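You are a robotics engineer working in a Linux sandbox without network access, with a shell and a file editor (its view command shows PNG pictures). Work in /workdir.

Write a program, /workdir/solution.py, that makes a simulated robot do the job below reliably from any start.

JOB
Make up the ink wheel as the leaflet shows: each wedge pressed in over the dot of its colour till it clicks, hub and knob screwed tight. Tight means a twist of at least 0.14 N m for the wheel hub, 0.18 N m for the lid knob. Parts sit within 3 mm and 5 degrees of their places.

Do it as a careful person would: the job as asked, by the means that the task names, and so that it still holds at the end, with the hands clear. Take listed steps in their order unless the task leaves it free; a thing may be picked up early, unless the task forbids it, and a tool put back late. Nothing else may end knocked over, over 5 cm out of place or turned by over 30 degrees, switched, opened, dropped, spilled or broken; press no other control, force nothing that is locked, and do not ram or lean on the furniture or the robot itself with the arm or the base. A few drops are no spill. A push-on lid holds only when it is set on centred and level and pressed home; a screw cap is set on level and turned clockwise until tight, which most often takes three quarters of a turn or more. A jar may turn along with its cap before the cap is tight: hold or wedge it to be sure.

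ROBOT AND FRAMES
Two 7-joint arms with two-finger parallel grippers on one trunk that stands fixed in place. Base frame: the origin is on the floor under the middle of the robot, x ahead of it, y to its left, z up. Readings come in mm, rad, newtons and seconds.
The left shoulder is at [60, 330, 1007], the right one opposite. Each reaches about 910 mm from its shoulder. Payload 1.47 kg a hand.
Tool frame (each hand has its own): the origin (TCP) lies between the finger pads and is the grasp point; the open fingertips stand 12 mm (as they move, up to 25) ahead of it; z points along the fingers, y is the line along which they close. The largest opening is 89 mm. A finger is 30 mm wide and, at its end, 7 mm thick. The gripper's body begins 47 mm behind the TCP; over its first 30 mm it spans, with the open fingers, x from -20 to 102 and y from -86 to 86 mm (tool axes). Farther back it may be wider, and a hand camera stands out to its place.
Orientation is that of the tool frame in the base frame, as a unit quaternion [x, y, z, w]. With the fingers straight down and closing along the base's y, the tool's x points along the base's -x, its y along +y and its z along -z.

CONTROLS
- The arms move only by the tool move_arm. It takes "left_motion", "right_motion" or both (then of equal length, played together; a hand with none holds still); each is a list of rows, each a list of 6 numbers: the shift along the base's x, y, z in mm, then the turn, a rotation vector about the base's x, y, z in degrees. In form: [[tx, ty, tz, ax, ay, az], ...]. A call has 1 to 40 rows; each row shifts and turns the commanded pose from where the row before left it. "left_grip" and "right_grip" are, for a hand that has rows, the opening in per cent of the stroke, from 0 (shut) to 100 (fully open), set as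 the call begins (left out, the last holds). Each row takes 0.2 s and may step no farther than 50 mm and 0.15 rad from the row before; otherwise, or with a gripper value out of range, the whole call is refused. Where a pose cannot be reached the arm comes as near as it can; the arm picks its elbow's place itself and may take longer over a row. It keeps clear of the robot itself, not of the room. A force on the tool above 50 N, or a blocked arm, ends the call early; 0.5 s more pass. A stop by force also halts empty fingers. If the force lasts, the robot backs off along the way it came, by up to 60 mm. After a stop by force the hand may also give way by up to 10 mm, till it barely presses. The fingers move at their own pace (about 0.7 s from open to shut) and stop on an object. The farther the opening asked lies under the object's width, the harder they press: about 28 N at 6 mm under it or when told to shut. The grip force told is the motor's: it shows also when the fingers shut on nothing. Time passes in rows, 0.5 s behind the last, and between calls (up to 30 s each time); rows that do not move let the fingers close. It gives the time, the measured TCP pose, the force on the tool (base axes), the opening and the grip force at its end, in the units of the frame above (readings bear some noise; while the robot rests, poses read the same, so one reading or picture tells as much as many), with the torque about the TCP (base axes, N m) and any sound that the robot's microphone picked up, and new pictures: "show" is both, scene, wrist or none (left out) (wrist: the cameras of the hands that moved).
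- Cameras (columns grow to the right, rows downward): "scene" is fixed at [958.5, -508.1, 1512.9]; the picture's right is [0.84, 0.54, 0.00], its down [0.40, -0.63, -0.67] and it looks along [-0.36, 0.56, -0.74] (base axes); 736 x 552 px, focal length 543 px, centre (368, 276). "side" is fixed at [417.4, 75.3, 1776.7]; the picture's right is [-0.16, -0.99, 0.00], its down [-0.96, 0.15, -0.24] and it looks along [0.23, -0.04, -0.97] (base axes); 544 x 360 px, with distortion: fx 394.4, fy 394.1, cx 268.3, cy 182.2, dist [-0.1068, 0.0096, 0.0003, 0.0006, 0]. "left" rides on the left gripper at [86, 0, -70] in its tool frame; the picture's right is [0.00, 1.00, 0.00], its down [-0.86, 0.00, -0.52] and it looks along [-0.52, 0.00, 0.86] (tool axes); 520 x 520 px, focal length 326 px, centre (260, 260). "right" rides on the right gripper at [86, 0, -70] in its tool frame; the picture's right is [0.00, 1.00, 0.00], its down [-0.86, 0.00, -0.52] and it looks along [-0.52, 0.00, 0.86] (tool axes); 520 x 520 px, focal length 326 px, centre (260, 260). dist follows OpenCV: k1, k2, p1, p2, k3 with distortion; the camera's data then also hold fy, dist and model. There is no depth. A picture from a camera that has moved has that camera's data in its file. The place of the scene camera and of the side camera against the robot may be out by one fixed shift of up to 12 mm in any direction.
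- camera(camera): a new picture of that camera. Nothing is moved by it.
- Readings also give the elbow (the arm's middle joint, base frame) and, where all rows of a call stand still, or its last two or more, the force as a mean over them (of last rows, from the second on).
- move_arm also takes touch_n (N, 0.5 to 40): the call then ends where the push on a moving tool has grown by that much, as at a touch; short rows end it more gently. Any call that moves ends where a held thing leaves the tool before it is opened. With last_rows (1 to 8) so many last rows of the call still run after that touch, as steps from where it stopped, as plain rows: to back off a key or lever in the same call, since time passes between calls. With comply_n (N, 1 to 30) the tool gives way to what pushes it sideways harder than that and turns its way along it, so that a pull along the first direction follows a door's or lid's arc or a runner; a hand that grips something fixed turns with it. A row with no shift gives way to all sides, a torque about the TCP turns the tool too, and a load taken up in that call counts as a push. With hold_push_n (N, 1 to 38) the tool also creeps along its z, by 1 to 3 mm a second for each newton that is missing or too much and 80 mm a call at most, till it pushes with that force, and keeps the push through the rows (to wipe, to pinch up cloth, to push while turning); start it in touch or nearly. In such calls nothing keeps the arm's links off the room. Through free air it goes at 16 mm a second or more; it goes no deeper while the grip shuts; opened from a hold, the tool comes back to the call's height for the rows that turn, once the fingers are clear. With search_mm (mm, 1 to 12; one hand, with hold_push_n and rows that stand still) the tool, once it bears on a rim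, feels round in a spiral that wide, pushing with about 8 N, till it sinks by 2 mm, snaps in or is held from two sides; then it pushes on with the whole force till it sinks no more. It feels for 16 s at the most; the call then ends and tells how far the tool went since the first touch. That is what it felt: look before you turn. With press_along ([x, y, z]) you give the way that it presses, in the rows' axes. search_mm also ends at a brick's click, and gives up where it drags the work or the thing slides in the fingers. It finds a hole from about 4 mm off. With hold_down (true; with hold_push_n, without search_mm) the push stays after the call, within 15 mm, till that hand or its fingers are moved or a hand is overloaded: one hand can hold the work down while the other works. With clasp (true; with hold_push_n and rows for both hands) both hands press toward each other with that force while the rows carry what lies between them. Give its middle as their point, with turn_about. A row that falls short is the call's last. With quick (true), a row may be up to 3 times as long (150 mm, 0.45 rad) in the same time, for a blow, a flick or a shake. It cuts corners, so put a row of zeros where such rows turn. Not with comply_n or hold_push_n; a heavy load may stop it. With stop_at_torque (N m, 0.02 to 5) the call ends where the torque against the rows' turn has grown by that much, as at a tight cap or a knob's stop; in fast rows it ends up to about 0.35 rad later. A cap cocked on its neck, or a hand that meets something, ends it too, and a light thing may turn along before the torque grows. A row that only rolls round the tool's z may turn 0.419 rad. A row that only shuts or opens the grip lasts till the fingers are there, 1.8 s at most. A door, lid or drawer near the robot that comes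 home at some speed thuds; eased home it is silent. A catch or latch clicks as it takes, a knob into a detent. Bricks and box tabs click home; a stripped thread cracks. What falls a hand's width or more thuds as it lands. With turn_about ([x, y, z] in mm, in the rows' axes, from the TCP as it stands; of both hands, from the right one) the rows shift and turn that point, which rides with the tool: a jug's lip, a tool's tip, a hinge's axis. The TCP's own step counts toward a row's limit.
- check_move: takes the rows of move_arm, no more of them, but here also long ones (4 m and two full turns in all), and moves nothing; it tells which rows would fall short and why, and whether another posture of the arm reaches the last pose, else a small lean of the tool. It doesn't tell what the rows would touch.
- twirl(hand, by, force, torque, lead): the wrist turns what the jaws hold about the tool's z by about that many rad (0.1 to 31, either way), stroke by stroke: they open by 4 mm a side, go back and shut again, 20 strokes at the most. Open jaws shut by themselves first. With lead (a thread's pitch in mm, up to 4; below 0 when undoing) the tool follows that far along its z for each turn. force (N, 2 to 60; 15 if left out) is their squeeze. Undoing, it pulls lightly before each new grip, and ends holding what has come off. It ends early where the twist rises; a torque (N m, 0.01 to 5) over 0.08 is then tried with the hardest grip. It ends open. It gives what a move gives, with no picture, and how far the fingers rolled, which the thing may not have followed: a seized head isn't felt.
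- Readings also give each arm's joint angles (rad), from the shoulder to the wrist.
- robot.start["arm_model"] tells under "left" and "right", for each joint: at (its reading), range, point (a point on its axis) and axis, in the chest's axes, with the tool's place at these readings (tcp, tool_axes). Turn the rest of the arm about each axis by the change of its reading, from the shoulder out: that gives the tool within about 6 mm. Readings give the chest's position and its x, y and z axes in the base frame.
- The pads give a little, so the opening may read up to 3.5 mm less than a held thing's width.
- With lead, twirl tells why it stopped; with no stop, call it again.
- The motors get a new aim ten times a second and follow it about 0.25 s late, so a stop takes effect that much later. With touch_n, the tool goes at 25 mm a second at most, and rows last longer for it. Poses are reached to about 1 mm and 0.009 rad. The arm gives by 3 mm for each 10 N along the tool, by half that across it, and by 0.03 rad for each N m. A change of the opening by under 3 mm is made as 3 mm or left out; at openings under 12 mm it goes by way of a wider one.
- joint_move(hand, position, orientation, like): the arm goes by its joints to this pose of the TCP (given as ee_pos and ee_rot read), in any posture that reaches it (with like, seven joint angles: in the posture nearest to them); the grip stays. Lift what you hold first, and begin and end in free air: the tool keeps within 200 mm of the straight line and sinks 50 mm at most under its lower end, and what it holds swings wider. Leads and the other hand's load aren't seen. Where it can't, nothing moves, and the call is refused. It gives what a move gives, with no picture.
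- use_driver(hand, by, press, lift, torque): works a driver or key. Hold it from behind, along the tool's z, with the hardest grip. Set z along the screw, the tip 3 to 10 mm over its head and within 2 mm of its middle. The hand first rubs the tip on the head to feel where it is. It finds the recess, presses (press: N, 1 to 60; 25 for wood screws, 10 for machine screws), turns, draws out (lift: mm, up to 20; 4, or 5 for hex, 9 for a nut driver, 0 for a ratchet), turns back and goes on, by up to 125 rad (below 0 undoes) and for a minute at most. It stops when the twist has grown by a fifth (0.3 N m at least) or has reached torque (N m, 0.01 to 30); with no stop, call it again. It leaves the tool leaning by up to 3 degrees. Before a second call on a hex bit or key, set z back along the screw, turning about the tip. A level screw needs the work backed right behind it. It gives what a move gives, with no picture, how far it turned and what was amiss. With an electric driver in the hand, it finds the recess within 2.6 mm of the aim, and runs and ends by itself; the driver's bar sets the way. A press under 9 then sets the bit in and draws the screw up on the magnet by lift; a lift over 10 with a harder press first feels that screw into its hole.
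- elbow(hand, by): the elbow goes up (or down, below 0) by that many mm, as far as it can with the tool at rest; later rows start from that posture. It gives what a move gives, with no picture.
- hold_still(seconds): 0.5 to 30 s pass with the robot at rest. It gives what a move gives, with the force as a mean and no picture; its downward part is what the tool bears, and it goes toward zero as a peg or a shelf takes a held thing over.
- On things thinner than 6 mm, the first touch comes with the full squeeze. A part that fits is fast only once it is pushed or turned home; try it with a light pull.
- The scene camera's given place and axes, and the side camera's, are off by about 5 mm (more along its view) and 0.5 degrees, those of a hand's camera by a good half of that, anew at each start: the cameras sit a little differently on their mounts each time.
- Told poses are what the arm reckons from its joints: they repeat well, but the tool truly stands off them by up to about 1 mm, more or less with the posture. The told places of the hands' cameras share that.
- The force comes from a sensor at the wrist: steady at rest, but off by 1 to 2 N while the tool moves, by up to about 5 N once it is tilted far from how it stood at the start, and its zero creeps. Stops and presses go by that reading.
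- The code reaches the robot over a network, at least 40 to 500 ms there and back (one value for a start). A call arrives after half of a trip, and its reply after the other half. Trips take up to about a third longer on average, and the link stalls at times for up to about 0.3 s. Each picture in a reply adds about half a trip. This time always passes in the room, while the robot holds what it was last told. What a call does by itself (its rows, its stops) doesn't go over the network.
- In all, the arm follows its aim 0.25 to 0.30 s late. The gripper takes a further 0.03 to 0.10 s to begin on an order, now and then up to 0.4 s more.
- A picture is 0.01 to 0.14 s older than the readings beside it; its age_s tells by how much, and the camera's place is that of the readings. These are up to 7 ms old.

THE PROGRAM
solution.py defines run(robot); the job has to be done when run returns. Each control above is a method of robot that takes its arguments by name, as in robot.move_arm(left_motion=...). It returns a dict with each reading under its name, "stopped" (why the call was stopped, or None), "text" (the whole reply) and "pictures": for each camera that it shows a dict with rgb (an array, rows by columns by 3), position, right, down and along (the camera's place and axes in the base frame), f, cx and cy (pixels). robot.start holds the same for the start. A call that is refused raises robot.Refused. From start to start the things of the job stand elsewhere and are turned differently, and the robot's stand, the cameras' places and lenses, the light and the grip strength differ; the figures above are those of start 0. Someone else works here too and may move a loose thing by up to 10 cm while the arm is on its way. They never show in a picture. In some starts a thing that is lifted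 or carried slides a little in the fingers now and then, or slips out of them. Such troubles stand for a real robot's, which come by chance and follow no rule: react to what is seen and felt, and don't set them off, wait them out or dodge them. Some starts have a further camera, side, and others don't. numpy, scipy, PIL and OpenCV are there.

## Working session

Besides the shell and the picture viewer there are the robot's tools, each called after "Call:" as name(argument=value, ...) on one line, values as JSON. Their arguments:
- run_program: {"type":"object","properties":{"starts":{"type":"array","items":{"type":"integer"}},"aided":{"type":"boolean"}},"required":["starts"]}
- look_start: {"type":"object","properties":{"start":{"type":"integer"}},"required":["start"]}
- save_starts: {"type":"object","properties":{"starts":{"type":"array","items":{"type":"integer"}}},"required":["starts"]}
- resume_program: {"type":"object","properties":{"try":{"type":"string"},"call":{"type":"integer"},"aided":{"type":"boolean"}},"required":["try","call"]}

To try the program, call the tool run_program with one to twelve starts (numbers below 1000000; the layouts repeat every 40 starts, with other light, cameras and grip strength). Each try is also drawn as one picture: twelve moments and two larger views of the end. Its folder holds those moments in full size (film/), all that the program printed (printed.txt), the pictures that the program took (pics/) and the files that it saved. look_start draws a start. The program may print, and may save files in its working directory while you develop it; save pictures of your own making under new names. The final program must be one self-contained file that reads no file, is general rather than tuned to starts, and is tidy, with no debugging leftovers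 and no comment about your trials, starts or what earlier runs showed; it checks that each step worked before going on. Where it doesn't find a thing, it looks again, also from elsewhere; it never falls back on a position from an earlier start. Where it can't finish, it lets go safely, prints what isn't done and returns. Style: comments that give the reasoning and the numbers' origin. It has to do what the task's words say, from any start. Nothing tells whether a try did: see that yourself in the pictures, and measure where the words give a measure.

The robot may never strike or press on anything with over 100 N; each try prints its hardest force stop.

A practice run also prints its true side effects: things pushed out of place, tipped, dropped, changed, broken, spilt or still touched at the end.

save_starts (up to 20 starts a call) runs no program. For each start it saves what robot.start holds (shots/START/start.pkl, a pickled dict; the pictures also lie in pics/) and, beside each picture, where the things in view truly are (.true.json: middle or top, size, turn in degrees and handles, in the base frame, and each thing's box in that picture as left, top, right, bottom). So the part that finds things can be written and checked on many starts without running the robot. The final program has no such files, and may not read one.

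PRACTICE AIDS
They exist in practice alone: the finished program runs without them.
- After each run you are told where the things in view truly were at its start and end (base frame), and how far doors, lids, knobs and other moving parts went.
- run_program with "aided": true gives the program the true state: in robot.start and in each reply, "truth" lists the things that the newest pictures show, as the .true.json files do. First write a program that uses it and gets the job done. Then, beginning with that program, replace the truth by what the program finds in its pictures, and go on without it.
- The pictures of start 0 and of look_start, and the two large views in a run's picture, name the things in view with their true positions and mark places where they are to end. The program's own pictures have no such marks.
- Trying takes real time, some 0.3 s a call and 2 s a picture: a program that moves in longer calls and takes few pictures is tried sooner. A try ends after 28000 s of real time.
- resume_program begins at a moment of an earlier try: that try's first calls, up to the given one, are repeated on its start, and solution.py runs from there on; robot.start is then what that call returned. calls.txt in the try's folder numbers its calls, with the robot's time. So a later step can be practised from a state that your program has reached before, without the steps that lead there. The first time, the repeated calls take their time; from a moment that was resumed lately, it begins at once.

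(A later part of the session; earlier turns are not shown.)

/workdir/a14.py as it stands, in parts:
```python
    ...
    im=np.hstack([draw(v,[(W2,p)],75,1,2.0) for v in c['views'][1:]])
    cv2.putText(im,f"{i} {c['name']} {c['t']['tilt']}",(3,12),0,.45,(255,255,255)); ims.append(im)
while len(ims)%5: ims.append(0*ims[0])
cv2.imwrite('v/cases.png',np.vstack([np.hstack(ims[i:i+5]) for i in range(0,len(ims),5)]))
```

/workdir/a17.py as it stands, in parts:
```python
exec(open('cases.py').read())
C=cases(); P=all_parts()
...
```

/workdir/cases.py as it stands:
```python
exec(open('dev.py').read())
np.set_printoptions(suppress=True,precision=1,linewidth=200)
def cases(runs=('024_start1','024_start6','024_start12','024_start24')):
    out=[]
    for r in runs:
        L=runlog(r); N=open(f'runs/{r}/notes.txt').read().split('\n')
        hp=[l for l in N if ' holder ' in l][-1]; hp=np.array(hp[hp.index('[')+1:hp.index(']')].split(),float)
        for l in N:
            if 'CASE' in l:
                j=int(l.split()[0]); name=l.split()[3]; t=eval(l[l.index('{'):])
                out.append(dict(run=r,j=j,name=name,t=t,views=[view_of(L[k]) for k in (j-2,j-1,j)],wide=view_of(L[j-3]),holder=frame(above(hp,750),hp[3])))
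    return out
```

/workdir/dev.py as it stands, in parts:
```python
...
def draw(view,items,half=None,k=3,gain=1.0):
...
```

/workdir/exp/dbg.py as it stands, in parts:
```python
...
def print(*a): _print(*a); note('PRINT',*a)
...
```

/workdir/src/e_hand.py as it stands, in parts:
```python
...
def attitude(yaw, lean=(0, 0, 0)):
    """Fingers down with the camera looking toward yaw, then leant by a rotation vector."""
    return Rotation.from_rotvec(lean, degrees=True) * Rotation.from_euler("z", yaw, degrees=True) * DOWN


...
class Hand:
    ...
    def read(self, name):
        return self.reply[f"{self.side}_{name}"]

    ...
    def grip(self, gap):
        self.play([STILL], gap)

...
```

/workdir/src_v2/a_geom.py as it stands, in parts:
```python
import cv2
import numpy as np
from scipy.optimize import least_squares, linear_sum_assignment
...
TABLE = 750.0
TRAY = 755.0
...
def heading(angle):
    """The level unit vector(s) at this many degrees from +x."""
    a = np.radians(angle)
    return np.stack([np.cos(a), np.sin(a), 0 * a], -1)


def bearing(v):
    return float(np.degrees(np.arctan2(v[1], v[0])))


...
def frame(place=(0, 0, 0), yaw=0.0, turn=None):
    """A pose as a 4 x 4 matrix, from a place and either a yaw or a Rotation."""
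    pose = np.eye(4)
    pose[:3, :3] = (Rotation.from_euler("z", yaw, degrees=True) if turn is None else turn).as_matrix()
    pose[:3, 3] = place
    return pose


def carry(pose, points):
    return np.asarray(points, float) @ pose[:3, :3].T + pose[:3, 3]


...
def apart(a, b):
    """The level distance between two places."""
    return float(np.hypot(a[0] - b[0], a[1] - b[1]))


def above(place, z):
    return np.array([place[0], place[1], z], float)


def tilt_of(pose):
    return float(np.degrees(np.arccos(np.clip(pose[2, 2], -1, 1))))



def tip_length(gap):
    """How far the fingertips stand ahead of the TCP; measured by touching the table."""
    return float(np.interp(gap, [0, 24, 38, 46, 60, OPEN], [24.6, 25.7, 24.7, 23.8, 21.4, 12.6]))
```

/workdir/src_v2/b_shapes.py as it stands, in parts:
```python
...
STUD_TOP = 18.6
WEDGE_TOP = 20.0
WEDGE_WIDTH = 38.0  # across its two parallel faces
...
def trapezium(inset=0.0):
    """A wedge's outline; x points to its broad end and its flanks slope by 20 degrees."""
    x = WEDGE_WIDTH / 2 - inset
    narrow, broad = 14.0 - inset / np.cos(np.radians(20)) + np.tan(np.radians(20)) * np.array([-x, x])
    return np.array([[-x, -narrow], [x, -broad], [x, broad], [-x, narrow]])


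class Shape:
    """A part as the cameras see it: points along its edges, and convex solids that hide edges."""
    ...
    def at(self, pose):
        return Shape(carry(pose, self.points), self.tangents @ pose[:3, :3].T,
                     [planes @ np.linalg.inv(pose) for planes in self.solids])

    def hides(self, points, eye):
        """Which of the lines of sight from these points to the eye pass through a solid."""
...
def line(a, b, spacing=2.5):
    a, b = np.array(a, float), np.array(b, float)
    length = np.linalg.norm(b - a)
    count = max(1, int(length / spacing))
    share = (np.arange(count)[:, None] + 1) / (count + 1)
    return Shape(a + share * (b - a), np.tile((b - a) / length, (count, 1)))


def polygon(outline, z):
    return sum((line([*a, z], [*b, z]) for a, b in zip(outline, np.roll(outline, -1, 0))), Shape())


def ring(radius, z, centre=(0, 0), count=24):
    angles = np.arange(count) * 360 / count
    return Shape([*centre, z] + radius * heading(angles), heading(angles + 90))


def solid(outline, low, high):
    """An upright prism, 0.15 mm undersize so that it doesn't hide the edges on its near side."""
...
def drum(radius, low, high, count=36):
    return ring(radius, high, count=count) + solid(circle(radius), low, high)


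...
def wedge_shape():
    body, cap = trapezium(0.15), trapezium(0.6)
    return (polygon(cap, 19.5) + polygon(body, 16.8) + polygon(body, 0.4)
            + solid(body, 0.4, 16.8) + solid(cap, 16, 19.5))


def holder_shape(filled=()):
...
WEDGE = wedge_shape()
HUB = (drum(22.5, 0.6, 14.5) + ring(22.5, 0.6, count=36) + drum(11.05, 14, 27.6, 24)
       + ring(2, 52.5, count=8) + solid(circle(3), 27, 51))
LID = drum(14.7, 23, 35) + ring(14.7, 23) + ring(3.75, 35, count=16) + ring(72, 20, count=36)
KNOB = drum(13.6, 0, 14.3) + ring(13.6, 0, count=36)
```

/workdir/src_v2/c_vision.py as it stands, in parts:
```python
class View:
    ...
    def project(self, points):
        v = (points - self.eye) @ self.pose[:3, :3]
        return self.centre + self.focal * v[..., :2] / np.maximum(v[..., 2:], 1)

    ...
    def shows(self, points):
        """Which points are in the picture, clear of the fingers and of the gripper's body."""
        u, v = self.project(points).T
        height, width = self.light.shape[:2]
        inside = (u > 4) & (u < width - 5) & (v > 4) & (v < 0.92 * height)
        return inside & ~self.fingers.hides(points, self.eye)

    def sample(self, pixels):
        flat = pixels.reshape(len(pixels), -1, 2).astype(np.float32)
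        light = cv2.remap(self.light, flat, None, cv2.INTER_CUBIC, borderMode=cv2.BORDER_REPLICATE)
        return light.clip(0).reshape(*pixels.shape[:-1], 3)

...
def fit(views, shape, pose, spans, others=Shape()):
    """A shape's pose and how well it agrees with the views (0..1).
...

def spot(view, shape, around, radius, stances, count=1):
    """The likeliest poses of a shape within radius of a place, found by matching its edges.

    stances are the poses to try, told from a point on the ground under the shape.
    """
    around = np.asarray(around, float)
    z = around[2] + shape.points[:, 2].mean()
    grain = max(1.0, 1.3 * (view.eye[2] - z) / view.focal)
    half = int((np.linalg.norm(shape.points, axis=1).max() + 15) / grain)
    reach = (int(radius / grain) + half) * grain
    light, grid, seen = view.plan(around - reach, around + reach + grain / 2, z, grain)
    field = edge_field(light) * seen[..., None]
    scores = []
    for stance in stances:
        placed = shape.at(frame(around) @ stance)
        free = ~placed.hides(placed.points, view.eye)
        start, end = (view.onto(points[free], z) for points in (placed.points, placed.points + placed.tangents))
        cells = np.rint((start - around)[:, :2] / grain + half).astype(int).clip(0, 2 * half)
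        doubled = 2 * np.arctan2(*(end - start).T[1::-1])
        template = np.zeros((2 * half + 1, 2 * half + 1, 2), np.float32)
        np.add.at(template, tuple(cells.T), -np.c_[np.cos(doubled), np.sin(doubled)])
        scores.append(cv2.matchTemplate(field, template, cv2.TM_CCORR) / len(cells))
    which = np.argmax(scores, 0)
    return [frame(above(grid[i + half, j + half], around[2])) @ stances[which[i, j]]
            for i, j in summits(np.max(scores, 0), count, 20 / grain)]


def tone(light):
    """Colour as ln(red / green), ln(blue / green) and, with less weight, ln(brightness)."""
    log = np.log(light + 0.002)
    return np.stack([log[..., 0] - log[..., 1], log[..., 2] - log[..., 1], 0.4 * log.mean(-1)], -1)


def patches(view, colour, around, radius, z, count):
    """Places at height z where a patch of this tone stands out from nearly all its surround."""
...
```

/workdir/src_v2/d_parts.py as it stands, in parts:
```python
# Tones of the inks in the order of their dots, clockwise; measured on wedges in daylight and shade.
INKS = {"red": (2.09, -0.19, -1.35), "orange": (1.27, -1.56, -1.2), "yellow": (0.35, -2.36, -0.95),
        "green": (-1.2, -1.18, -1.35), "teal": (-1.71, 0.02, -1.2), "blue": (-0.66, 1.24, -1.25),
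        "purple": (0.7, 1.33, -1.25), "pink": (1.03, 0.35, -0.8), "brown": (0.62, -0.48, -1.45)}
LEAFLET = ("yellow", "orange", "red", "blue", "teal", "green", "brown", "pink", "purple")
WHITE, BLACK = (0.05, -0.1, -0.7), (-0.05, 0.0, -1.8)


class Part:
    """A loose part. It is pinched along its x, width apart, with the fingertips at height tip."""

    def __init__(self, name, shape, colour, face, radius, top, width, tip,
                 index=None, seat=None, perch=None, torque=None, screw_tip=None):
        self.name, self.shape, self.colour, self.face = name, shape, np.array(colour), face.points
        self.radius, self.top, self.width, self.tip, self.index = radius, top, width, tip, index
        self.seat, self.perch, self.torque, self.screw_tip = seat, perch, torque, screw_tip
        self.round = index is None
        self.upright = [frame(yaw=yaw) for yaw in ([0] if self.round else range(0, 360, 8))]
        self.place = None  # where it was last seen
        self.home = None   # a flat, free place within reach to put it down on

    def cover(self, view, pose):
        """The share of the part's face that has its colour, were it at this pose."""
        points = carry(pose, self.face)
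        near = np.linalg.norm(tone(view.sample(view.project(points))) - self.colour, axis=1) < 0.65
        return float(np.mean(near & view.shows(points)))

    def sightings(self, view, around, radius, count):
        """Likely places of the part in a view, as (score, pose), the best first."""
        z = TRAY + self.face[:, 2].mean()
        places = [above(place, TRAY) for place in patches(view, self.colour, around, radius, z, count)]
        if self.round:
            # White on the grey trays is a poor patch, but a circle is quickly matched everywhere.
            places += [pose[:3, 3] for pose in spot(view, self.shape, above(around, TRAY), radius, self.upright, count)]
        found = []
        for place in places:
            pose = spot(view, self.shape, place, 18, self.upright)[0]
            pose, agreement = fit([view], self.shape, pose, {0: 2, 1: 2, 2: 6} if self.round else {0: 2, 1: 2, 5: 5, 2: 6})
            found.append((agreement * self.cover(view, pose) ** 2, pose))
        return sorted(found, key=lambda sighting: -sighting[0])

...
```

```bash
cd /workdir; python3 - <<'EOF'
p='src/b_shapes.py'; s=open(p).read()
s=s.replace('''    body, cap = trapezium(0.15), trapezium(0.6)
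    return (polygon(cap, 19.5) + polygon(body, 16.8) + polygon(body, 0.4)
            + solid(body, 0.4, 16.8) + solid(cap, 16, 19.5))
''','''    body, pad = trapezium(), trapezium(0.9)
    shape = polygon(pad, WEDGE_TOP) + polygon(body, 17) + polygon(body, 0.5) + solid(body, 0.5, 17) + solid(pad, 16, WEDGE_TOP)
    return sum((line([*corner, 1], [*corner, 17]) for corner in trapezium(0.1)), shape)
''')
s=s.replace('''KNOB = drum(13.6, 0, 14.3) + ring(13.6, 0, count=36)''','''KNOB = drum(13.6, 0, 14.3) + ring(13.6, 0, count=36) + ring(3, 0, count=10)''')
s=s.replace('''HUB = (drum(22.5, 0.6, 14.5) + ring(22.5, 0.6, count=36) + drum(11.05, 14, 27.6, 24)''','''HUB = (drum(22.5, 0.6, 14.5) + ring(22.5, 0.6, count=36) + ring(3.5, 0.6, count=10) + drum(11.05, 14, 27.6, 24)''')
open(p,'w').write(s)

open('src/d_parts.py','w').write('''# Tones of the inks in the order of their dots, clockwise; measured on wedges in daylight and shade.
INKS = {"red": (2.09, -0.19, -1.35), "orange": (1.27, -1.56, -1.2), "yellow": (0.35, -2.36, -0.95),
        "green": (-1.2, -1.18, -1.35), "teal": (-1.71, 0.02, -1.2), "blue": (-0.66, 1.24, -1.25),
        "purple": (0.7, 1.33, -1.25), "pink": (1.03, 0.35, -0.8), "brown": (0.62, -0.48, -1.45)}
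LEAFLET = ("yellow", "orange", "red", "blue", "teal", "green", "brown", "pink", "purple")
WHITE, BLACK = (0.05, -0.1, -0.7), (-0.05, 0.0, -1.8)

# A way to pinch a part: the middle between two faces, the line of closing, the width, how far
# the faces reach from that middle along x, y and z, and the height that the fingers must stay above.
Hold = namedtuple("Hold", "middle line width reach floor", defaults=[-np.inf])
# One use of a hold: the tool's pose in the part's frame, the width, and how far it is from the best use.
Grip = namedtuple("Grip", "tool width flaw", defaults=[0])


def tipped(angle, about):
    return Rotation.from_rotvec(angle * heading(about), degrees=True)


class Part:
    """A loose part. For work it is pinched along its x, width apart, with the fingertips at height tip.

    seat is the height of its foot on the finished wheel, perch the same when it stands on the pin's top.
    """

    def __init__(self, name, shape, colour, face, radius, top, width, tip, holds, rests,
                 index=None, seat=None, perch=None, torque=None, screw_tip=None):
        self.name, self.shape, self.colour, self.face = name, shape, np.array(colour), face.points
        self.radius, self.top, self.width, self.tip = radius, top, width, tip
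        self.holds, self.rests, self.index = holds, rests, index
        self.seat, self.perch, self.torque, self.screw_tip = seat, perch, torque, screw_tip
        self.round = index is None
        self.upright = [frame(yaw=yaw) for yaw in ([0] if self.round else range(0, 360, 8))]
        self.middle = np.array([0, 0, shape.points[:, 2].mean()])
        self.pose = None  # how it was last seen
        self.home = None  # a flat, free place within reach to put it down on

    @property
    def place(self):
        return carry(self.pose, self.middle)

    def span(self, pose):
        """The heights of the part's lowest and highest point, were it at this pose."""
        heights = carry(pose, self.shape.points)[:, 2]
        return heights.min(), heights.max()

    def cover(self, view, pose, depth=0, tolerance=0.65):
        """The share of the part's face (or of a layer that deep under it) that shows its colour and no other ink."""
        points = carry(pose, self.face - [0, 0, depth])
        tones = tone(view.sample(view.project(points)))
        near = np.linalg.norm(tones - self.colour, axis=1) < tolerance
        if not self.round:
            near &= np.linalg.norm(tones[:, None] - list(INKS.values()), axis=2).argmin(1) == self.index
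        return float(np.mean(near & view.shows(points)))

    def spans(self, shift, turn):
        """The bounds for a fit that leaves the part free in every way that shows."""
        return {0: shift, 1: shift, 2: 2 * shift, 3: turn, 4: turn, **({} if self.round else {5: turn})}

    def sightings(self, view, around, radius, count):
        """Likely places of the part in a view, as (score, pose), the best first."""
        z = TRAY + self.face[:, 2].mean()
        places = [above(place, TRAY) for place in patches(view, self.colour, around, radius, z, count)]
        if self.round:
            # White on the grey trays is a poor patch, but a circle is quickly matched everywhere.
            places += [pose[:3, 3] for pose in spot(view, self.shape, above(around, TRAY), radius, self.upright, count)]
        found = []
        for place in places:
            pose = spot(view, self.shape, place, 18, self.upright)[0]
            pose, agreement = fit([view], self.shape, pose, {0: 2, 1: 2, 2: 6} if self.round else {0: 2, 1: 2, 5: 5, 2: 6})
            found.append((agreement * self.cover(view, pose) ** 2, pose))
        return sorted(found, key=lambda sighting: -sighting[0])

    def puzzle_out(self, views, around, others):
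        """The score and pose of a part that may lie any way up. The first view is from straight above."""
        shape, found = self.shape.at(frame(-self.middle)), []

        def judged(pose, agreement):
            # The fewer edges of a part upside down agree more easily, by up to a tenth.
            doubt = 0.87 if tilt_of(pose) > 150 else 1
            return doubt * agreement * np.mean([self.cover(view, pose, 7, 0.9) for view in views]), pose

        for rest in self.rests:
            stances = [frame(yaw=yaw) @ frame(turn=rest) for yaw in range(0, 360, 8)]
            pose = spot(views[0], shape, above(around, TRAY - rest.apply(shape.points)[:, 2].min()), 22, stances)[0]
            # It may lie on other things, so it is first sought along the line of sight.
            sight = frame(pose[:3, 3], turn=Rotation.align_vectors([pose[:3, 3] - views[0].eye], [[0, 0, 1]])[0])
            stance = np.linalg.inv(sight) @ pose
            sight, _ = fit(views, shape.at(stance), sight, {2: 16, 0: 2, 1: 2}, others)
            found.append(judged(*fit(views, self.shape, sight @ stance @ frame(-self.middle), self.spans(1.5, 8), others)))
        # Either way up its outline is much the same, so the best three are tried both ways.
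        turned_over = frame(self.middle, turn=tipped(180, 0)) @ frame(-self.middle)
        best = [pose for _, pose in sorted(found, key=lambda entry: -entry[0])[:3]]
        return max((judged(*fit(views, self.shape, pose @ way, self.spans(1.5, 4), others))
                    for pose in best for way in (np.eye(4), turned_over)), key=lambda entry: entry[0])

    def working_grip(self, side):
        """The grip from straight above, with the camera looking toward side."""
        return Grip(frame([0, 0, self.tip + tip_length(self.width)], turn=attitude(side)), self.width)

    def grips(self, pose):
        """All grips on the part at this pose for which the hand leans by under 45 degrees."""
        for hold, flip, swing in product(self.holds, (0, 180), range(0, 360, 6)):
            turn = (Rotation.align_vectors([hold.line], [[0, 1, 0]])[0]
                    * Rotation.from_euler("zy", [flip, swing], degrees=True)).as_matrix()
            if (pose[:3, :3] @ turn)[2, 2] > -0.7:
                continue
            # The tips go at least 3 mm over the edge of the faces, and rather 8.
            edge = np.linalg.norm(turn[:, 2] * hold.reach)
            for overlap, aside in product((8, 5.5, 3), (0, -8, 8)):
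                tool = frame(hold.middle + turn @ [aside, 0, overlap - edge - tip_length(hold.width)])
                tool[:3, :3] = turn
                if carry(tool, hand_points(hold.width))[:, 2].min() > hold.floor:
                    yield Grip(tool, hold.width, 3 * (8 - overlap) + abs(aside) + abs(hold.width - self.width) ** 0.1 * 10)

    def righting(self, grip):
        """The least tilt with which the part can be set down in this grip, as a Rotation.

        The hand has to stay off the ground, and within 65 degrees of pointing down.
        """
        back = -grip.tool[:3, 2]
        axis, full = bearing(back) - 90, np.degrees(np.arccos(np.clip(back[2], -1, 1)))
        angles = np.arange(max(0, full - 65), full + 3, 3)
        ups = np.cos(np.radians(angles))[:, None] * [0, 0, 1] + np.sin(np.radians(angles))[:, None] * heading(axis + 90)
        points = carry(grip.tool, hand_points(grip.width + 7))
        clear = (points @ ups.T).min(0) > (self.shape.points @ ups.T).min(0) + 2
        return tipped(angles[clear.argmax() if clear.any() else -1], axis)


def all_parts():
    # A wedge is held by its parallel faces, by a flank and the corner across from it, or by top and foot.
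    holds = [Hold((0, 0, 8.5), (1, 0, 0), WEDGE_WIDTH, (0, 7, 11.5)), Hold((3, 0, 10), (0, 0, 1), WEDGE_TOP, (14, 14, 0))]
    holds += [Hold((8.8, -3.7 * side, 8.5), heading(110 * side), 39.3, (0, 0, 9)) for side in (1, -1)]
    # It rests on its foot, an end or a flank, or leans on something; the leans are about 20 degrees apart.
    rests = [tipped(0, 0)] + [tipped(90, about) for about in (90, -90, -20, -160)]
    rests += [tipped(angle, about) for angle, step in ((20, 60), (42, 36), (65, 30)) for about in range(0, 360, step)]
    face = polygon(trapezium(3), 19) + polygon(trapezium(8), 19)
    parts = {name: Part(f"{name} wedge", WEDGE, colour, face, 28, WEDGE_TOP, WEDGE_WIDTH, 12, holds, rests, index)
             for index, (name, colour) in enumerate(INKS.items())}

    def all_round(low, high, width, floor=-np.inf):
        return [Hold((0, 0, (low + high) / 2), heading(angle), width, (0, 0, (high - low) / 2), floor) for angle in range(0, 180, 15)]

    rests = [tipped(angle, 0) for angle in range(0, 181, 10)]
    parts["hub"] = Part("wheel hub", HUB, WHITE, ring(18, 16) + ring(7, 27), 23, 52.5, 21.6, 18.8,
                        all_round(16.5, 28, 21.6, 17) + all_round(0, 16, 44.5), rests[:14],
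                        seat=8.7, perch=STUD_TOP, torque=0.14, screw_tip=22.3)
    parts["lid"] = Part("lid", LID, WHITE, ring(11, 35) + ring(7, 35), 72, 35, 29.6, 24.5,
                        all_round(23, 35, 29.6, 23), rests[:5], seat=16, perch=38.5)
    parts["knob"] = Part("lid knob", KNOB, BLACK, ring(10, 14) + ring(7, 10), 14, 17.2, 27.3, 4,
                         all_round(0, 14.3, 27.3), rests, seat=51, perch=61.3, torque=0.18, screw_tip=5.5)
    return parts
''')
p='src/a_geom.py'; s=open(p).read()
s=s.replace('import cv2\n','from collections import namedtuple\nfrom itertools import product\n\nimport cv2\n')
s=s.replace('''


def tip_length''','''

def tip_length''')
s+='''

def hand_points(gap):
    """Points on the outside of the hand, in the tool's frame: fingertips, knuckles, body and camera.

    Body and camera are taken to begin 10 mm sooner than they do, as a margin.
    """
    tip = tip_length(gap)
    levels = [(15, gap / 2, tip), (15, gap / 2 + 7, tip), (15, gap / 2 + 16, tip - 20), (20, gap / 2 + 42, -37)]
    return np.array([[x * half, y * side, z] for half, side, z in levels for x in (-1, -0.5, 0, 0.5, 1) for y in (-1, 1)]
                    + [[102, y, -37] for y in (-25, 25)])
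'''
open(p,'w').write(s)
EOF
cat > a18.py <<'EOF'
exec(open('cases.py').read())
import time
C=cases(); P=all_parts(); ims=[]
for i,c in enumerate(C):
    if i==15: continue
    if len(sys.argv)>1 and str(i) not in sys.argv[1:]: continue
    name={0:'teal',19:'teal',29:'teal',24:'blue',31:'orange',21:'green'}.get(i,c['name']); part=P[name]; V=c['views']
    ctr=np.array(c['t']['centre']); t0=time.time()
    W=part.sightings(c['wide'],ctr+[20,20,0],150,3); w=[(round(s,2),round(apart(p[:3,3],ctr))) for s,p in W]
    S=part.sightings(V[0],ctr+[15,-15,0],45,2)
    if not S: print(i,name,'no sighting'); continue
    s0,p0=S[0]
    others=holder_shape().at(c['holder']) if apart(ctr,c['holder'][:3,3])<144 else Shape()
    s,p=part.puzzle_out(V,carry(p0,part.middle),others)
    print(i,name,c['t']['tilt'],'wide',w,'close %.2f off %.0f cover %.2f'%(s0,apart(p0[:3,3],ctr),part.cover(V[0],p0,7,.9)),'=> tilt %.0f score %.2f low %.1f'%(tilt_of(p),s,part.span(p)[0]),'%.1fs'%(time.time()-t0))
    im=np.hstack([draw(v,[(part.shape,p)],75,1,2.0) for v in V[1:]])
    cv2.putText(im,f"{i} {c['name']} {c['t']['tilt']}",(3,12),0,.45,(255,255,255)); ims.append(im)
while len(ims)%5: ims.append(0*ims[0])
cv2.imwrite('v/cases.png',np.vstack([np.hstack(ims[i:i+5]) for i in range(0,len(ims),5)]))
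EOF
python3 a18.py
```

```text
0 teal 0 wide [(0.57, 8), (0.57, 8), (0.0, 40)] close 0.57 off 7 cover 1.00 => tilt 1 score 0.54 low 754.1 8.3s
1 orange 90 wide [(0.04, 5), (0.03, 4)] close 0.06 off 3 cover 0.69 => tilt 90 score 0.46 low 754.2 6.2s
2 red 0 wide [(0.68, 1), (0.68, 1), (0.44, 7)] close 0.43 off 0 cover 1.00 => tilt 1 score 0.55 low 754.8 6.3s
3 blue 90 wide [(0.13, 11), (0.13, 6), (0.01, 61)] close 0.03 off 3 cover 0.71 => tilt 92 score 0.36 low 749.2 8.0s
4 teal 16 wide [(0.43, 10), (0.0, 57), (0.0, 40)] close 0.37 off 12 cover 1.00 => tilt 161 score 0.55 low 757.5 7.9s
5 pink 163 wide [(0.59, 3), (0.52, 3), (0.01, 144)] close 0.45 off 5 cover 1.00 => tilt 15 score 0.51 low 751.0 8.5s
6 knob 90 wide [(0.29, 3), (0.19, 7), (0.01, 167), (0.0, 76), (0.0, 88), (0.0, 138)] close 0.25 off 2 cover 1.00 => tilt 14 score 0.32 low 751.5 3.2s
7 hub 0 wide [(0.78, 1), (0.78, 1), (0.22, 139), (0.19, 140), (0.03, 31), (0.01, 58)] close 0.67 off 1 cover 1.00 => tilt 0 score 0.69 low 761.4 3.7s
8 yellow 0 wide [(0.74, 3), (0.73, 3), (0.01, 106)] close 0.48 off 3 cover 1.00 => tilt 1 score 0.56 low 754.9 6.7s
9 orange 0 wide [(0.67, 8), (0.66, 8), (0.01, 47)] close 0.66 off 8 cover 1.00 => tilt 1 score 0.64 low 760.6 8.7s
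10 red 10 wide [(0.66, 1), (0.63, 0)] close 0.35 off 2 cover 1.00 => tilt 170 score 0.53 low 752.7 6.9s
11 green 180 wide [(0.31, 7), (0.31, 7), (0.31, 7)] close 0.41 off 7 cover 1.00 => tilt 1 score 0.62 low 751.9 6.9s
12 brown 28 wide [(0.44, 4), (0.25, 39), (0.23, 70)] close 0.26 off 15 cover 1.00 => tilt 28 score 0.48 low 749.1 8.5s
13 pink 90 wide [(0.15, 6), (0.15, 7), (0.0, 126)] close 0.19 off 5 cover 0.90 => tilt 90 score 0.58 low 754.0 7.2s
14 purple 8 wide [(0.71, 8), (0.19, 107), (0.12, 90)] close 0.48 off 7 cover 1.00 => tilt 7 score 0.58 low 761.5 10.0s
16 hub 119 wide [(0.18, 19), (0.17, 142), (0.12, 16), (0.03, 31), (0.02, 210), (0.0, 182)] close 0.14 off 18 cover 0.90 => tilt 118 score 0.46 low 750.9 3.2s
17 yellow 0 wide [(0.66, 3), (0.66, 3), (0.65, 4)] close 0.58 off 3 cover 0.99 => tilt 1 score 0.72 low 750.0 8.6s
18 orange 0 wide [(0.68, 8), (0.67, 8), (0.01, 128)] close 0.70 off 7 cover 1.00 => tilt 1 score 0.64 low 749.8 8.9s
19 teal 0 wide [(0.79, 6), (0.79, 6), (0.41, 1)] close 0.59 off 6 cover 1.00 => tilt 1 score 0.59 low 754.5 7.0s
20 blue 0 wide [(0.68, 8), (0.67, 8), (0.02, 100)] close 0.54 off 15 cover 1.00 => tilt 180 score 0.63 low 767.5 8.6s
21 green 0 wide [(0.63, 8), (0.62, 8), (0.0, 43)] close 0.57 off 8 cover 1.00 => tilt 1 score 0.60 low 754.1 6.8s
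22 green 0 wide [(0.66, 8), (0.42, 10), (0.42, 1)] close 0.67 off 8 cover 1.00 => tilt 1 score 0.62 low 748.9 7.0s
23 brown 0 wide [(0.69, 8), (0.24, 75), (0.01, 172)] close 0.55 off 8 cover 1.00 => tilt 0 score 0.61 low 754.9 6.8s
24 blue 37 wide [(0.26, 11), (0.24, 4), (0.02, 92)] close 0.22 off 7 cover 0.87 => tilt 38 score 0.65 low 749.2 8.8s
25 purple 90 wide [(0.22, 168), (0.14, 2), (0.14, 195)] close 0.08 off 10 cover 0.76 => tilt 90 score 0.44 low 745.6 7.3s
26 knob 0 wide [(0.58, 1), (0.58, 1), (0.29, 94), (0.0, 239), (0.0, 206), (0.0, 172)] close 0.56 off 1 cover 1.00 => tilt 0 score 0.53 low 749.6 2.6s
27 hub 0 wide [(0.76, 1), (0.76, 1), (0.18, 160), (0.09, 163), (0.0, 47), (0.0, 40)] close 0.63 off 0 cover 1.00 => tilt 0 score 0.67 low 761.4 3.8s
28 yellow 0 wide [(0.71, 6), (0.7, 6), (0.0, 133)] close 0.68 off 4 cover 1.00 => tilt 179 score 0.59 low 747.0 8.2s
29 teal 0 wide [(0.57, 7), (0.56, 7), (0.31, 1)] close 0.65 off 7 cover 1.00 => tilt 0 score 0.59 low 755.0 6.5s
30 red 90 wide [(0.11, 5), (0.09, 5), (0.0, 187)] close 0.10 off 1 cover 0.68 => tilt 90 score 0.53 low 749.5 6.6s
31 orange 180 wide [(0.54, 8), (0.54, 8), (0.54, 8)] close 0.09 off 8 cover 1.00 => tilt 0 score 0.54 low 751.5 8.2s
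32 teal 19 wide [(0.51, 9), (0.44, 8), (0.33, 2)] close 0.24 off 7 cover 1.00 => tilt 162 score 0.55 low 753.4 6.5s
33 green 90 wide [(0.15, 7), (0.14, 3)] close 0.12 off 7 cover 0.94 => tilt 90 score 0.52 low 754.4 6.5s
34 brown 180 wide [(0.71, 7), (0.26, 77), (0.22, 136)] close 0.55 off 7 cover 1.00 => tilt 0 score 0.58 low 751.4 8.4s
35 pink 119 wide [(0.36, 4), (0.02, 97), (0.0, 125)] close 0.27 off 1 cover 0.88 => tilt 117 score 0.50 low 749.9 8.5s
36 purple 30 wide [(0.55, 4), (0.54, 4), (0.13, 146)] close 0.23 off 6 cover 0.97 => tilt 32 score 0.60 low 754.2 8.3s
37 knob 90 wide [(0.17, 120), (0.16, 113), (0.14, 1), (0.0, 85), (0.0, 116), (0.0, 50)] close 0.15 off 2 cover 1.00 => tilt 96 score 0.34 low 734.8 3.2s
```

```bash
cd /workdir; python3 - <<'EOF'
p='src/d_parts.py'; s=open(p).read()
a=s.index('    def cover('); b=s.index('    def spans(')
s=s[:a]+'''    def coloured(self, view, points, tolerance):
        """The share of these points that show the part's colour and no other ink."""
        tones = tone(view.sample(view.project(points)))
        near = np.linalg.norm(tones - self.colour, axis=1) < tolerance
        if not self.round:
            near &= np.linalg.norm(tones[:, None] - list(INKS.values()), axis=2).argmin(1) == self.index
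        return float(np.mean(near & view.shows(points)))

    def cover(self, view, pose):
        """How much of the top face has its colour, were the part at this pose."""
        return self.coloured(view, carry(pose, self.face), 0.65)

    def fill(self, view, pose):
        """The same for all within its outline. A wedge's body is brighter than its pad, so more is allowed."""
        points = carry(pose, self.middle + 0.85 * (self.shape.points - self.middle))
        return self.coloured(view, points[self.shape.at(pose).hides(points, view.eye)], 0.65 if self.round else 0.9)

'''+s[b:]
s=s.replace('''            return doubt * agreement * np.mean([self.cover(view, pose, 7, 0.9) for view in views]), pose''','''            sunk = self.span(pose)[0] < TABLE - 3
            return doubt * (not sunk) * agreement * np.mean([self.fill(view, pose) for view in views]), pose''')
open(p,'w').write(s)
EOF
sed -i 's/part.cover(V\[0\],p0,7,.9)/part.fill(V[0],p0)/' a18.py; python3 a18.py 1 3 6 7 13 16 24 25 26 30 33 35 37 14 12
```

```text
1 orange 90 wide [(0.04, 5), (0.03, 4)] close 0.06 off 3 cover 0.41 => tilt 90 score 0.36 low 754.2 6.2s
3 blue 90 wide [(0.13, 11), (0.13, 6), (0.01, 61)] close 0.03 off 3 cover 0.62 => tilt 92 score 0.35 low 749.2 8.1s
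6 knob 90 wide [(0.29, 3), (0.19, 7), (0.01, 167), (0.0, 76), (0.0, 88), (0.0, 138)] close 0.25 off 2 cover 0.83 => tilt 14 score 0.25 low 751.5 3.1s
7 hub 0 wide [(0.78, 1), (0.78, 1), (0.22, 139), (0.19, 140), (0.03, 31), (0.01, 58)] close 0.67 off 1 cover 1.00 => tilt 0 score 0.69 low 761.4 3.7s
12 brown 28 wide [(0.44, 4), (0.25, 39), (0.23, 70)] close 0.26 off 15 cover 1.00 => tilt 28 score 0.48 low 749.1 8.5s
13 pink 90 wide [(0.15, 6), (0.15, 7), (0.0, 126)] close 0.19 off 5 cover 0.79 => tilt 90 score 0.58 low 754.0 7.3s
14 purple 8 wide [(0.71, 8), (0.19, 107), (0.12, 90)] close 0.48 off 7 cover 1.00 => tilt 7 score 0.56 low 761.5 8.3s
16 hub 119 wide [(0.18, 19), (0.17, 142), (0.12, 16), (0.03, 31), (0.02, 210), (0.0, 182)] close 0.14 off 18 cover 0.69 => tilt 118 score 0.45 low 750.9 3.1s
24 blue 37 wide [(0.26, 11), (0.24, 4), (0.02, 92)] close 0.22 off 7 cover 0.82 => tilt 38 score 0.68 low 749.2 8.2s
25 purple 90 wide [(0.22, 168), (0.14, 2), (0.14, 195)] close 0.08 off 10 cover 0.69 => tilt 89 score 0.35 low 747.5 6.8s
26 knob 0 wide [(0.58, 1), (0.58, 1), (0.29, 94), (0.0, 239), (0.0, 206), (0.0, 172)] close 0.56 off 1 cover 1.00 => tilt 0 score 0.53 low 749.6 2.7s
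30 red 90 wide [(0.11, 5), (0.09, 5), (0.0, 187)] close 0.10 off 1 cover 0.61 => tilt 90 score 0.45 low 749.5 7.2s
33 green 90 wide [(0.15, 7), (0.14, 3)] close 0.12 off 7 cover 0.77 => tilt 90 score 0.45 low 754.4 6.9s
35 pink 119 wide [(0.36, 4), (0.02, 97), (0.0, 125)] close 0.27 off 1 cover 0.79 => tilt 117 score 0.50 low 749.9 8.3s
37 knob 90 wide [(0.17, 120), (0.16, 113), (0.14, 1), (0.0, 85), (0.0, 116), (0.0, 50)] close 0.15 off 2 cover 0.72 => tilt 46 score 0.00 low 752.4 3.2s
```

View /workdir/v/cases.png

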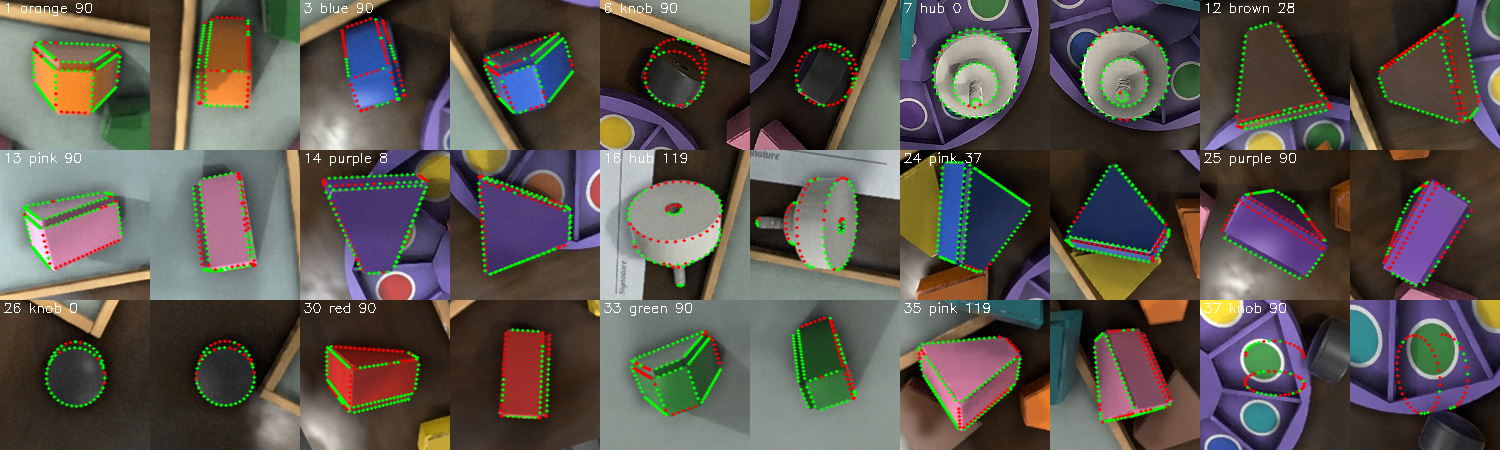

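```bash
cd /workdir; python3 - <<'EOF'
p='src/c_vision.py'; s=open(p).read()
s=s.replace('''def spot(view, shape, around, radius, stances, count=1):
    """The likeliest poses of a shape within radius of a place, found by matching its edges.

    stances are the poses to try, told from a point on the ground under the shape.
    """''','''def spot(view, shape, around, radius, stances, count=1, matches=None):
    """The likeliest poses of a shape within radius of a place, found by matching its edges.

    stances are the poses to try, told from that place. matches, if given, tells which lights
    are of the shape's colour; the score then grows with their share just inside its edges.
    """''')
s=s.replace('''    scores = []
    for stance in stances:''','''    colour = None if matches is None else (matches(light) & seen).astype(np.float32)
    scores = []
    for stance in stances:''')
s=s.replace('''        scores.append(cv2.matchTemplate(field, template, cv2.TM_CCORR) / len(cells))
''','''        scores.append(cv2.matchTemplate(field, template, cv2.TM_CCORR) / len(cells))
        if matches is not None:
            inside = np.zeros(template.shape[:2], np.float32)
            np.add.at(inside, tuple(np.rint(0.85 * cells + 0.15 * cells.mean(0)).astype(int).T), 1 / len(cells))
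            scores[-1] *= cv2.matchTemplate(colour, inside, cv2.TM_CCORR) ** 2
''')
open(p,'w').write(s)
p='src/d_parts.py'; s=open(p).read()
a=s.index('    def coloured('); b=s.index('    def spans(')
s=s[:a]+'''    def matches(self, light, tolerance=None):
        """Which lights are of the part's colour and of no other ink. A wedge's body is brighter than its pad."""
        tones = tone(light)
        near = np.linalg.norm(tones - self.colour, axis=-1) < (tolerance or (0.65 if self.round else 0.9))
        return near & (self.round or np.linalg.norm(tones[..., None, :] - list(INKS.values()), axis=-1).argmin(-1) == self.index)

    def cover(self, view, pose):
        """The share of the part's top face that has its colour, were it at this pose."""
        points = carry(pose, self.face)
        return float(np.mean(self.matches(view.sample(view.project(points)), 0.65) & view.shows(points)))

    def fill(self, view, pose):
        """The same for all that lies just inside its edges."""
        points = carry(pose, self.middle + 0.85 * (self.shape.points - self.middle))
        points = points[self.shape.at(pose).hides(points, view.eye)]
        return float(np.mean(self.matches(view.sample(view.project(points))) & view.shows(points)))

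'''+s[b:]
s=s.replace('''            pose = spot(views[0], shape, above(around, TRAY - rest.apply(shape.points)[:, 2].min()), 22, stances)[0]
''','''            middle = above(around, TRAY - rest.apply(shape.points)[:, 2].min())
            pose = spot(views[0], shape, middle, 22, stances, matches=self.matches)[0]
''')
open(p,'w').write(s)
EOF
sed -i 's/s,p=part.puzzle_out(V,/s,p=part.puzzle_out(V[2:]+V[:2] if 0 else V,/' a18.py; python3 a18.py 1 3 6 7 13 16 24 25 26 30 33 35 37 14 12
```

```text
1 orange 90 wide [(0.04, 5), (0.03, 4)] close 0.06 off 3 cover 0.41 => tilt 90 score 0.36 low 754.2 8.2s
3 blue 90 wide [(0.13, 11), (0.13, 6), (0.01, 61)] close 0.03 off 3 cover 0.62 => tilt 90 score 0.48 low 749.2 10.1s
6 knob 90 wide [(0.29, 3), (0.19, 7), (0.01, 167), (0.0, 76), (0.0, 88), (0.0, 138)] close 0.25 off 2 cover 0.83 => tilt 86 score 0.38 low 749.9 3.9s
7 hub 0 wide [(0.78, 1), (0.78, 1), (0.22, 139), (0.19, 140), (0.03, 31), (0.01, 58)] close 0.67 off 1 cover 1.00 => tilt 0 score 0.69 low 761.4 4.5s
12 brown 28 wide [(0.44, 4), (0.25, 39), (0.23, 70)] close 0.26 off 15 cover 1.00 => tilt 28 score 0.50 low 749.1 9.7s
13 pink 90 wide [(0.15, 6), (0.15, 7), (0.0, 126)] close 0.19 off 5 cover 0.79 => tilt 90 score 0.58 low 754.0 7.9s
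14 purple 8 wide [(0.71, 8), (0.19, 107), (0.12, 90)] close 0.48 off 7 cover 1.00 => tilt 7 score 0.56 low 761.5 9.7s
16 hub 119 wide [(0.18, 19), (0.17, 142), (0.12, 16), (0.03, 31), (0.02, 210), (0.0, 182)] close 0.14 off 18 cover 0.69 => tilt 121 score 0.40 low 747.8 3.8s
24 blue 37 wide [(0.26, 11), (0.24, 4), (0.02, 92)] close 0.22 off 7 cover 0.82 => tilt 38 score 0.67 low 749.3 9.7s
25 purple 90 wide [(0.22, 168), (0.14, 2), (0.14, 195)] close 0.08 off 10 cover 0.69 => tilt 89 score 0.36 low 747.5 8.2s
26 knob 0 wide [(0.58, 1), (0.58, 1), (0.29, 94), (0.0, 239), (0.0, 206), (0.0, 172)] close 0.56 off 1 cover 1.00 => tilt 0 score 0.53 low 749.6 3.0s
30 red 90 wide [(0.11, 5), (0.09, 5), (0.0, 187)] close 0.10 off 1 cover 0.61 => tilt 90 score 0.45 low 749.5 7.9s
33 green 90 wide [(0.15, 7), (0.14, 3)] close 0.12 off 7 cover 0.77 => tilt 90 score 0.45 low 754.4 7.9s
35 pink 119 wide [(0.36, 4), (0.02, 97), (0.0, 125)] close 0.27 off 1 cover 0.79 => tilt 117 score 0.45 low 750.6 9.6s
37 knob 90 wide [(0.17, 120), (0.16, 113), (0.14, 1), (0.0, 85), (0.0, 116), (0.0, 50)] close 0.15 off 2 cover 0.72 => tilt 91 score 0.37 low 750.1 3.8s
```

View /workdir/v/cases.png

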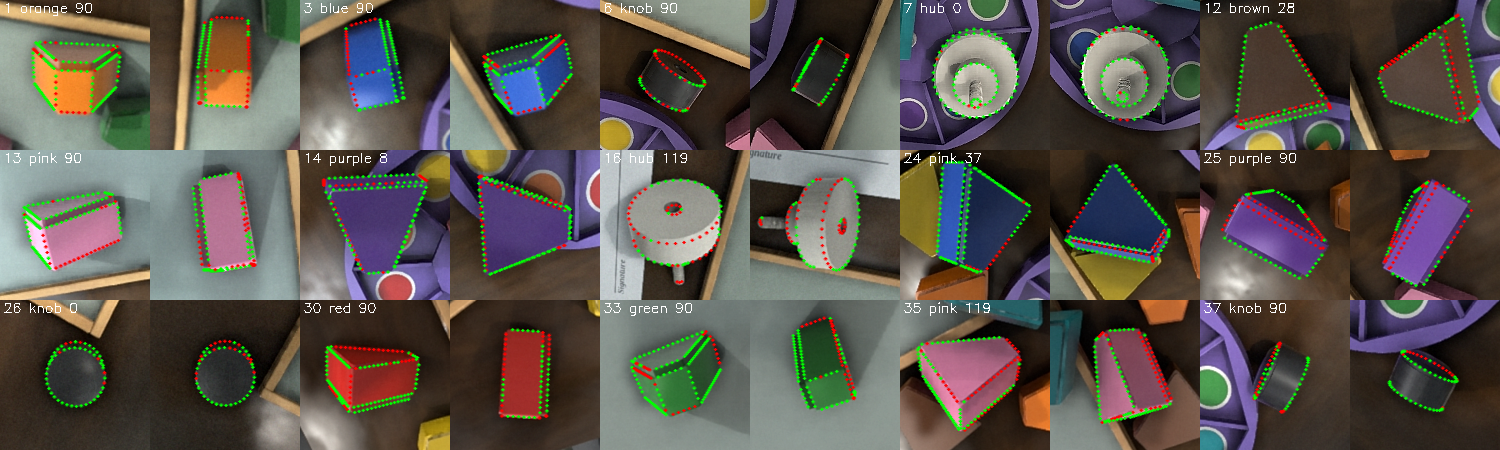

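```bash
cd /workdir; python3 - <<'EOF'
p='src/d_parts.py'; s=open(p).read()
a=s.index('        # Either way up its outline'); b=s.index('    def working_grip')
s=s[:a]+'''        # Either way up its outline is much the same, so the best are tried both ways, in two rounds.
        turned_over = frame(self.middle, turn=tipped(180, 0)) @ frame(-self.middle)
        for count, shift in ((5, 2.5), (2, 1)):
            found.sort(key=lambda entry: -entry[0])
            found += [judged(*fit(views, self.shape, pose @ way, self.spans(shift, 4), others))
                      for _, pose in found[:count] for way in (np.eye(4), turned_over)]
        return max(found, key=lambda entry: entry[0])

'''+s[b:]
open(p,'w').write(s)
EOF
cat > a19.py <<'EOF'
exec(open('cases.py').read())
C=cases(); P=all_parts(); part=P['knob']
base=drum(13.6, 0, 14.3) + ring(13.6, 0, count=36) + ring(3, 0, count=10)
for nm,S in (('base',base),('12.5/17',base+drum(12.5,14,17,24)),('13/17',base+drum(13,14,17,24)),('12/17.5',base+drum(12,14,17.5,24)),('13/16.5',base+drum(13,14,16.5,24))):
    part.shape=S; part.middle=np.array([0,0,8.5])
    out=[]
    for i in (6,37,26):
        c=C[i]; V=c['views']
        s,p=part.puzzle_out(V,np.array(c['t']['centre']),Shape())
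        q,a=fit(V,S,p@frame(part.middle,turn=tipped(180,0))@frame(-part.middle),part.spans(1.5,4))
        out.append('%d tilt %.0f dir %.0f s %.2f flipped %.2f low %.1f'%(i,tilt_of(p),bearing(p[:,2]),s,a*np.mean([part.fill(v,q) for v in V]),part.span(p)[0]))
    print(nm,out)
print([ (C[i]['holder'][:2,3]-C[i]['t']['centre'][:2], bearing(C[i]['holder'][:2,3]-C[i]['t']['centre'][:2])) for i in (6,37)])
EOF
python3 a19.py; python3 a18.py 25 35 16 3
```

```text
base ['6 tilt 86 dir -100 s 0.39 flipped 0.37 low 749.9', '37 tilt 91 dir 12 s 0.37 flipped 0.38 low 750.1', '26 tilt 0 dir 151 s 0.56 flipped 0.50 low 749.6']
12.5/17 ['6 tilt 86 dir -100 s 0.33 flipped 0.29 low 749.9', '37 tilt 91 dir 11 s 0.31 flipped 0.30 low 750.1', '26 tilt 1 dir 134 s 0.48 flipped 0.50 low 749.6']
13/17 ['6 tilt 86 dir -100 s 0.33 flipped 0.29 low 749.8', '37 tilt 91 dir 12 s 0.31 flipped 0.27 low 750.7', '26 tilt 2 dir 48 s 0.44 flipped 0.47 low 749.1']
12/17.5 ['6 tilt 86 dir -100 s 0.33 flipped 0.28 low 749.8', '37 tilt 92 dir 11 s 0.30 flipped 0.28 low 750.6', '26 tilt 0 dir 166 s 0.46 flipped 0.48 low 750.1']
13/16.5 ['6 tilt 86 dir -100 s 0.34 flipped 0.32 low 749.9', '37 tilt 91 dir 11 s 0.33 flipped 0.30 low 749.5', '26 tilt 1 dir 87 s 0.47 flipped 0.47 low 749.3']
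[(array([13.9, 87.5]), 80.98635513597844), (array([51.9, 64.2]), 51.01388728855055)]
3 blue 90 wide [(0.13, 11), (0.13, 6), (0.01, 61)] close 0.03 off 3 cover 0.62 => tilt 90 score 0.48 low 749.2 10.7s
16 hub 119 wide [(0.18, 19), (0.17, 142), (0.12, 16), (0.03, 31), (0.02, 210), (0.0, 182)] close 0.14 off 18 cover 0.69 => tilt 121 score 0.40 low 747.8 4.4s
25 purple 90 wide [(0.22, 168), (0.14, 2), (0.14, 195)] close 0.08 off 10 cover 0.69 => tilt 91 score 0.51 low 748.7 9.0s
35 pink 119 wide [(0.36, 4), (0.02, 97), (0.0, 125)] close 0.27 off 1 cover 0.79 => tilt 119 score 0.69 low 749.4 10.4s
```

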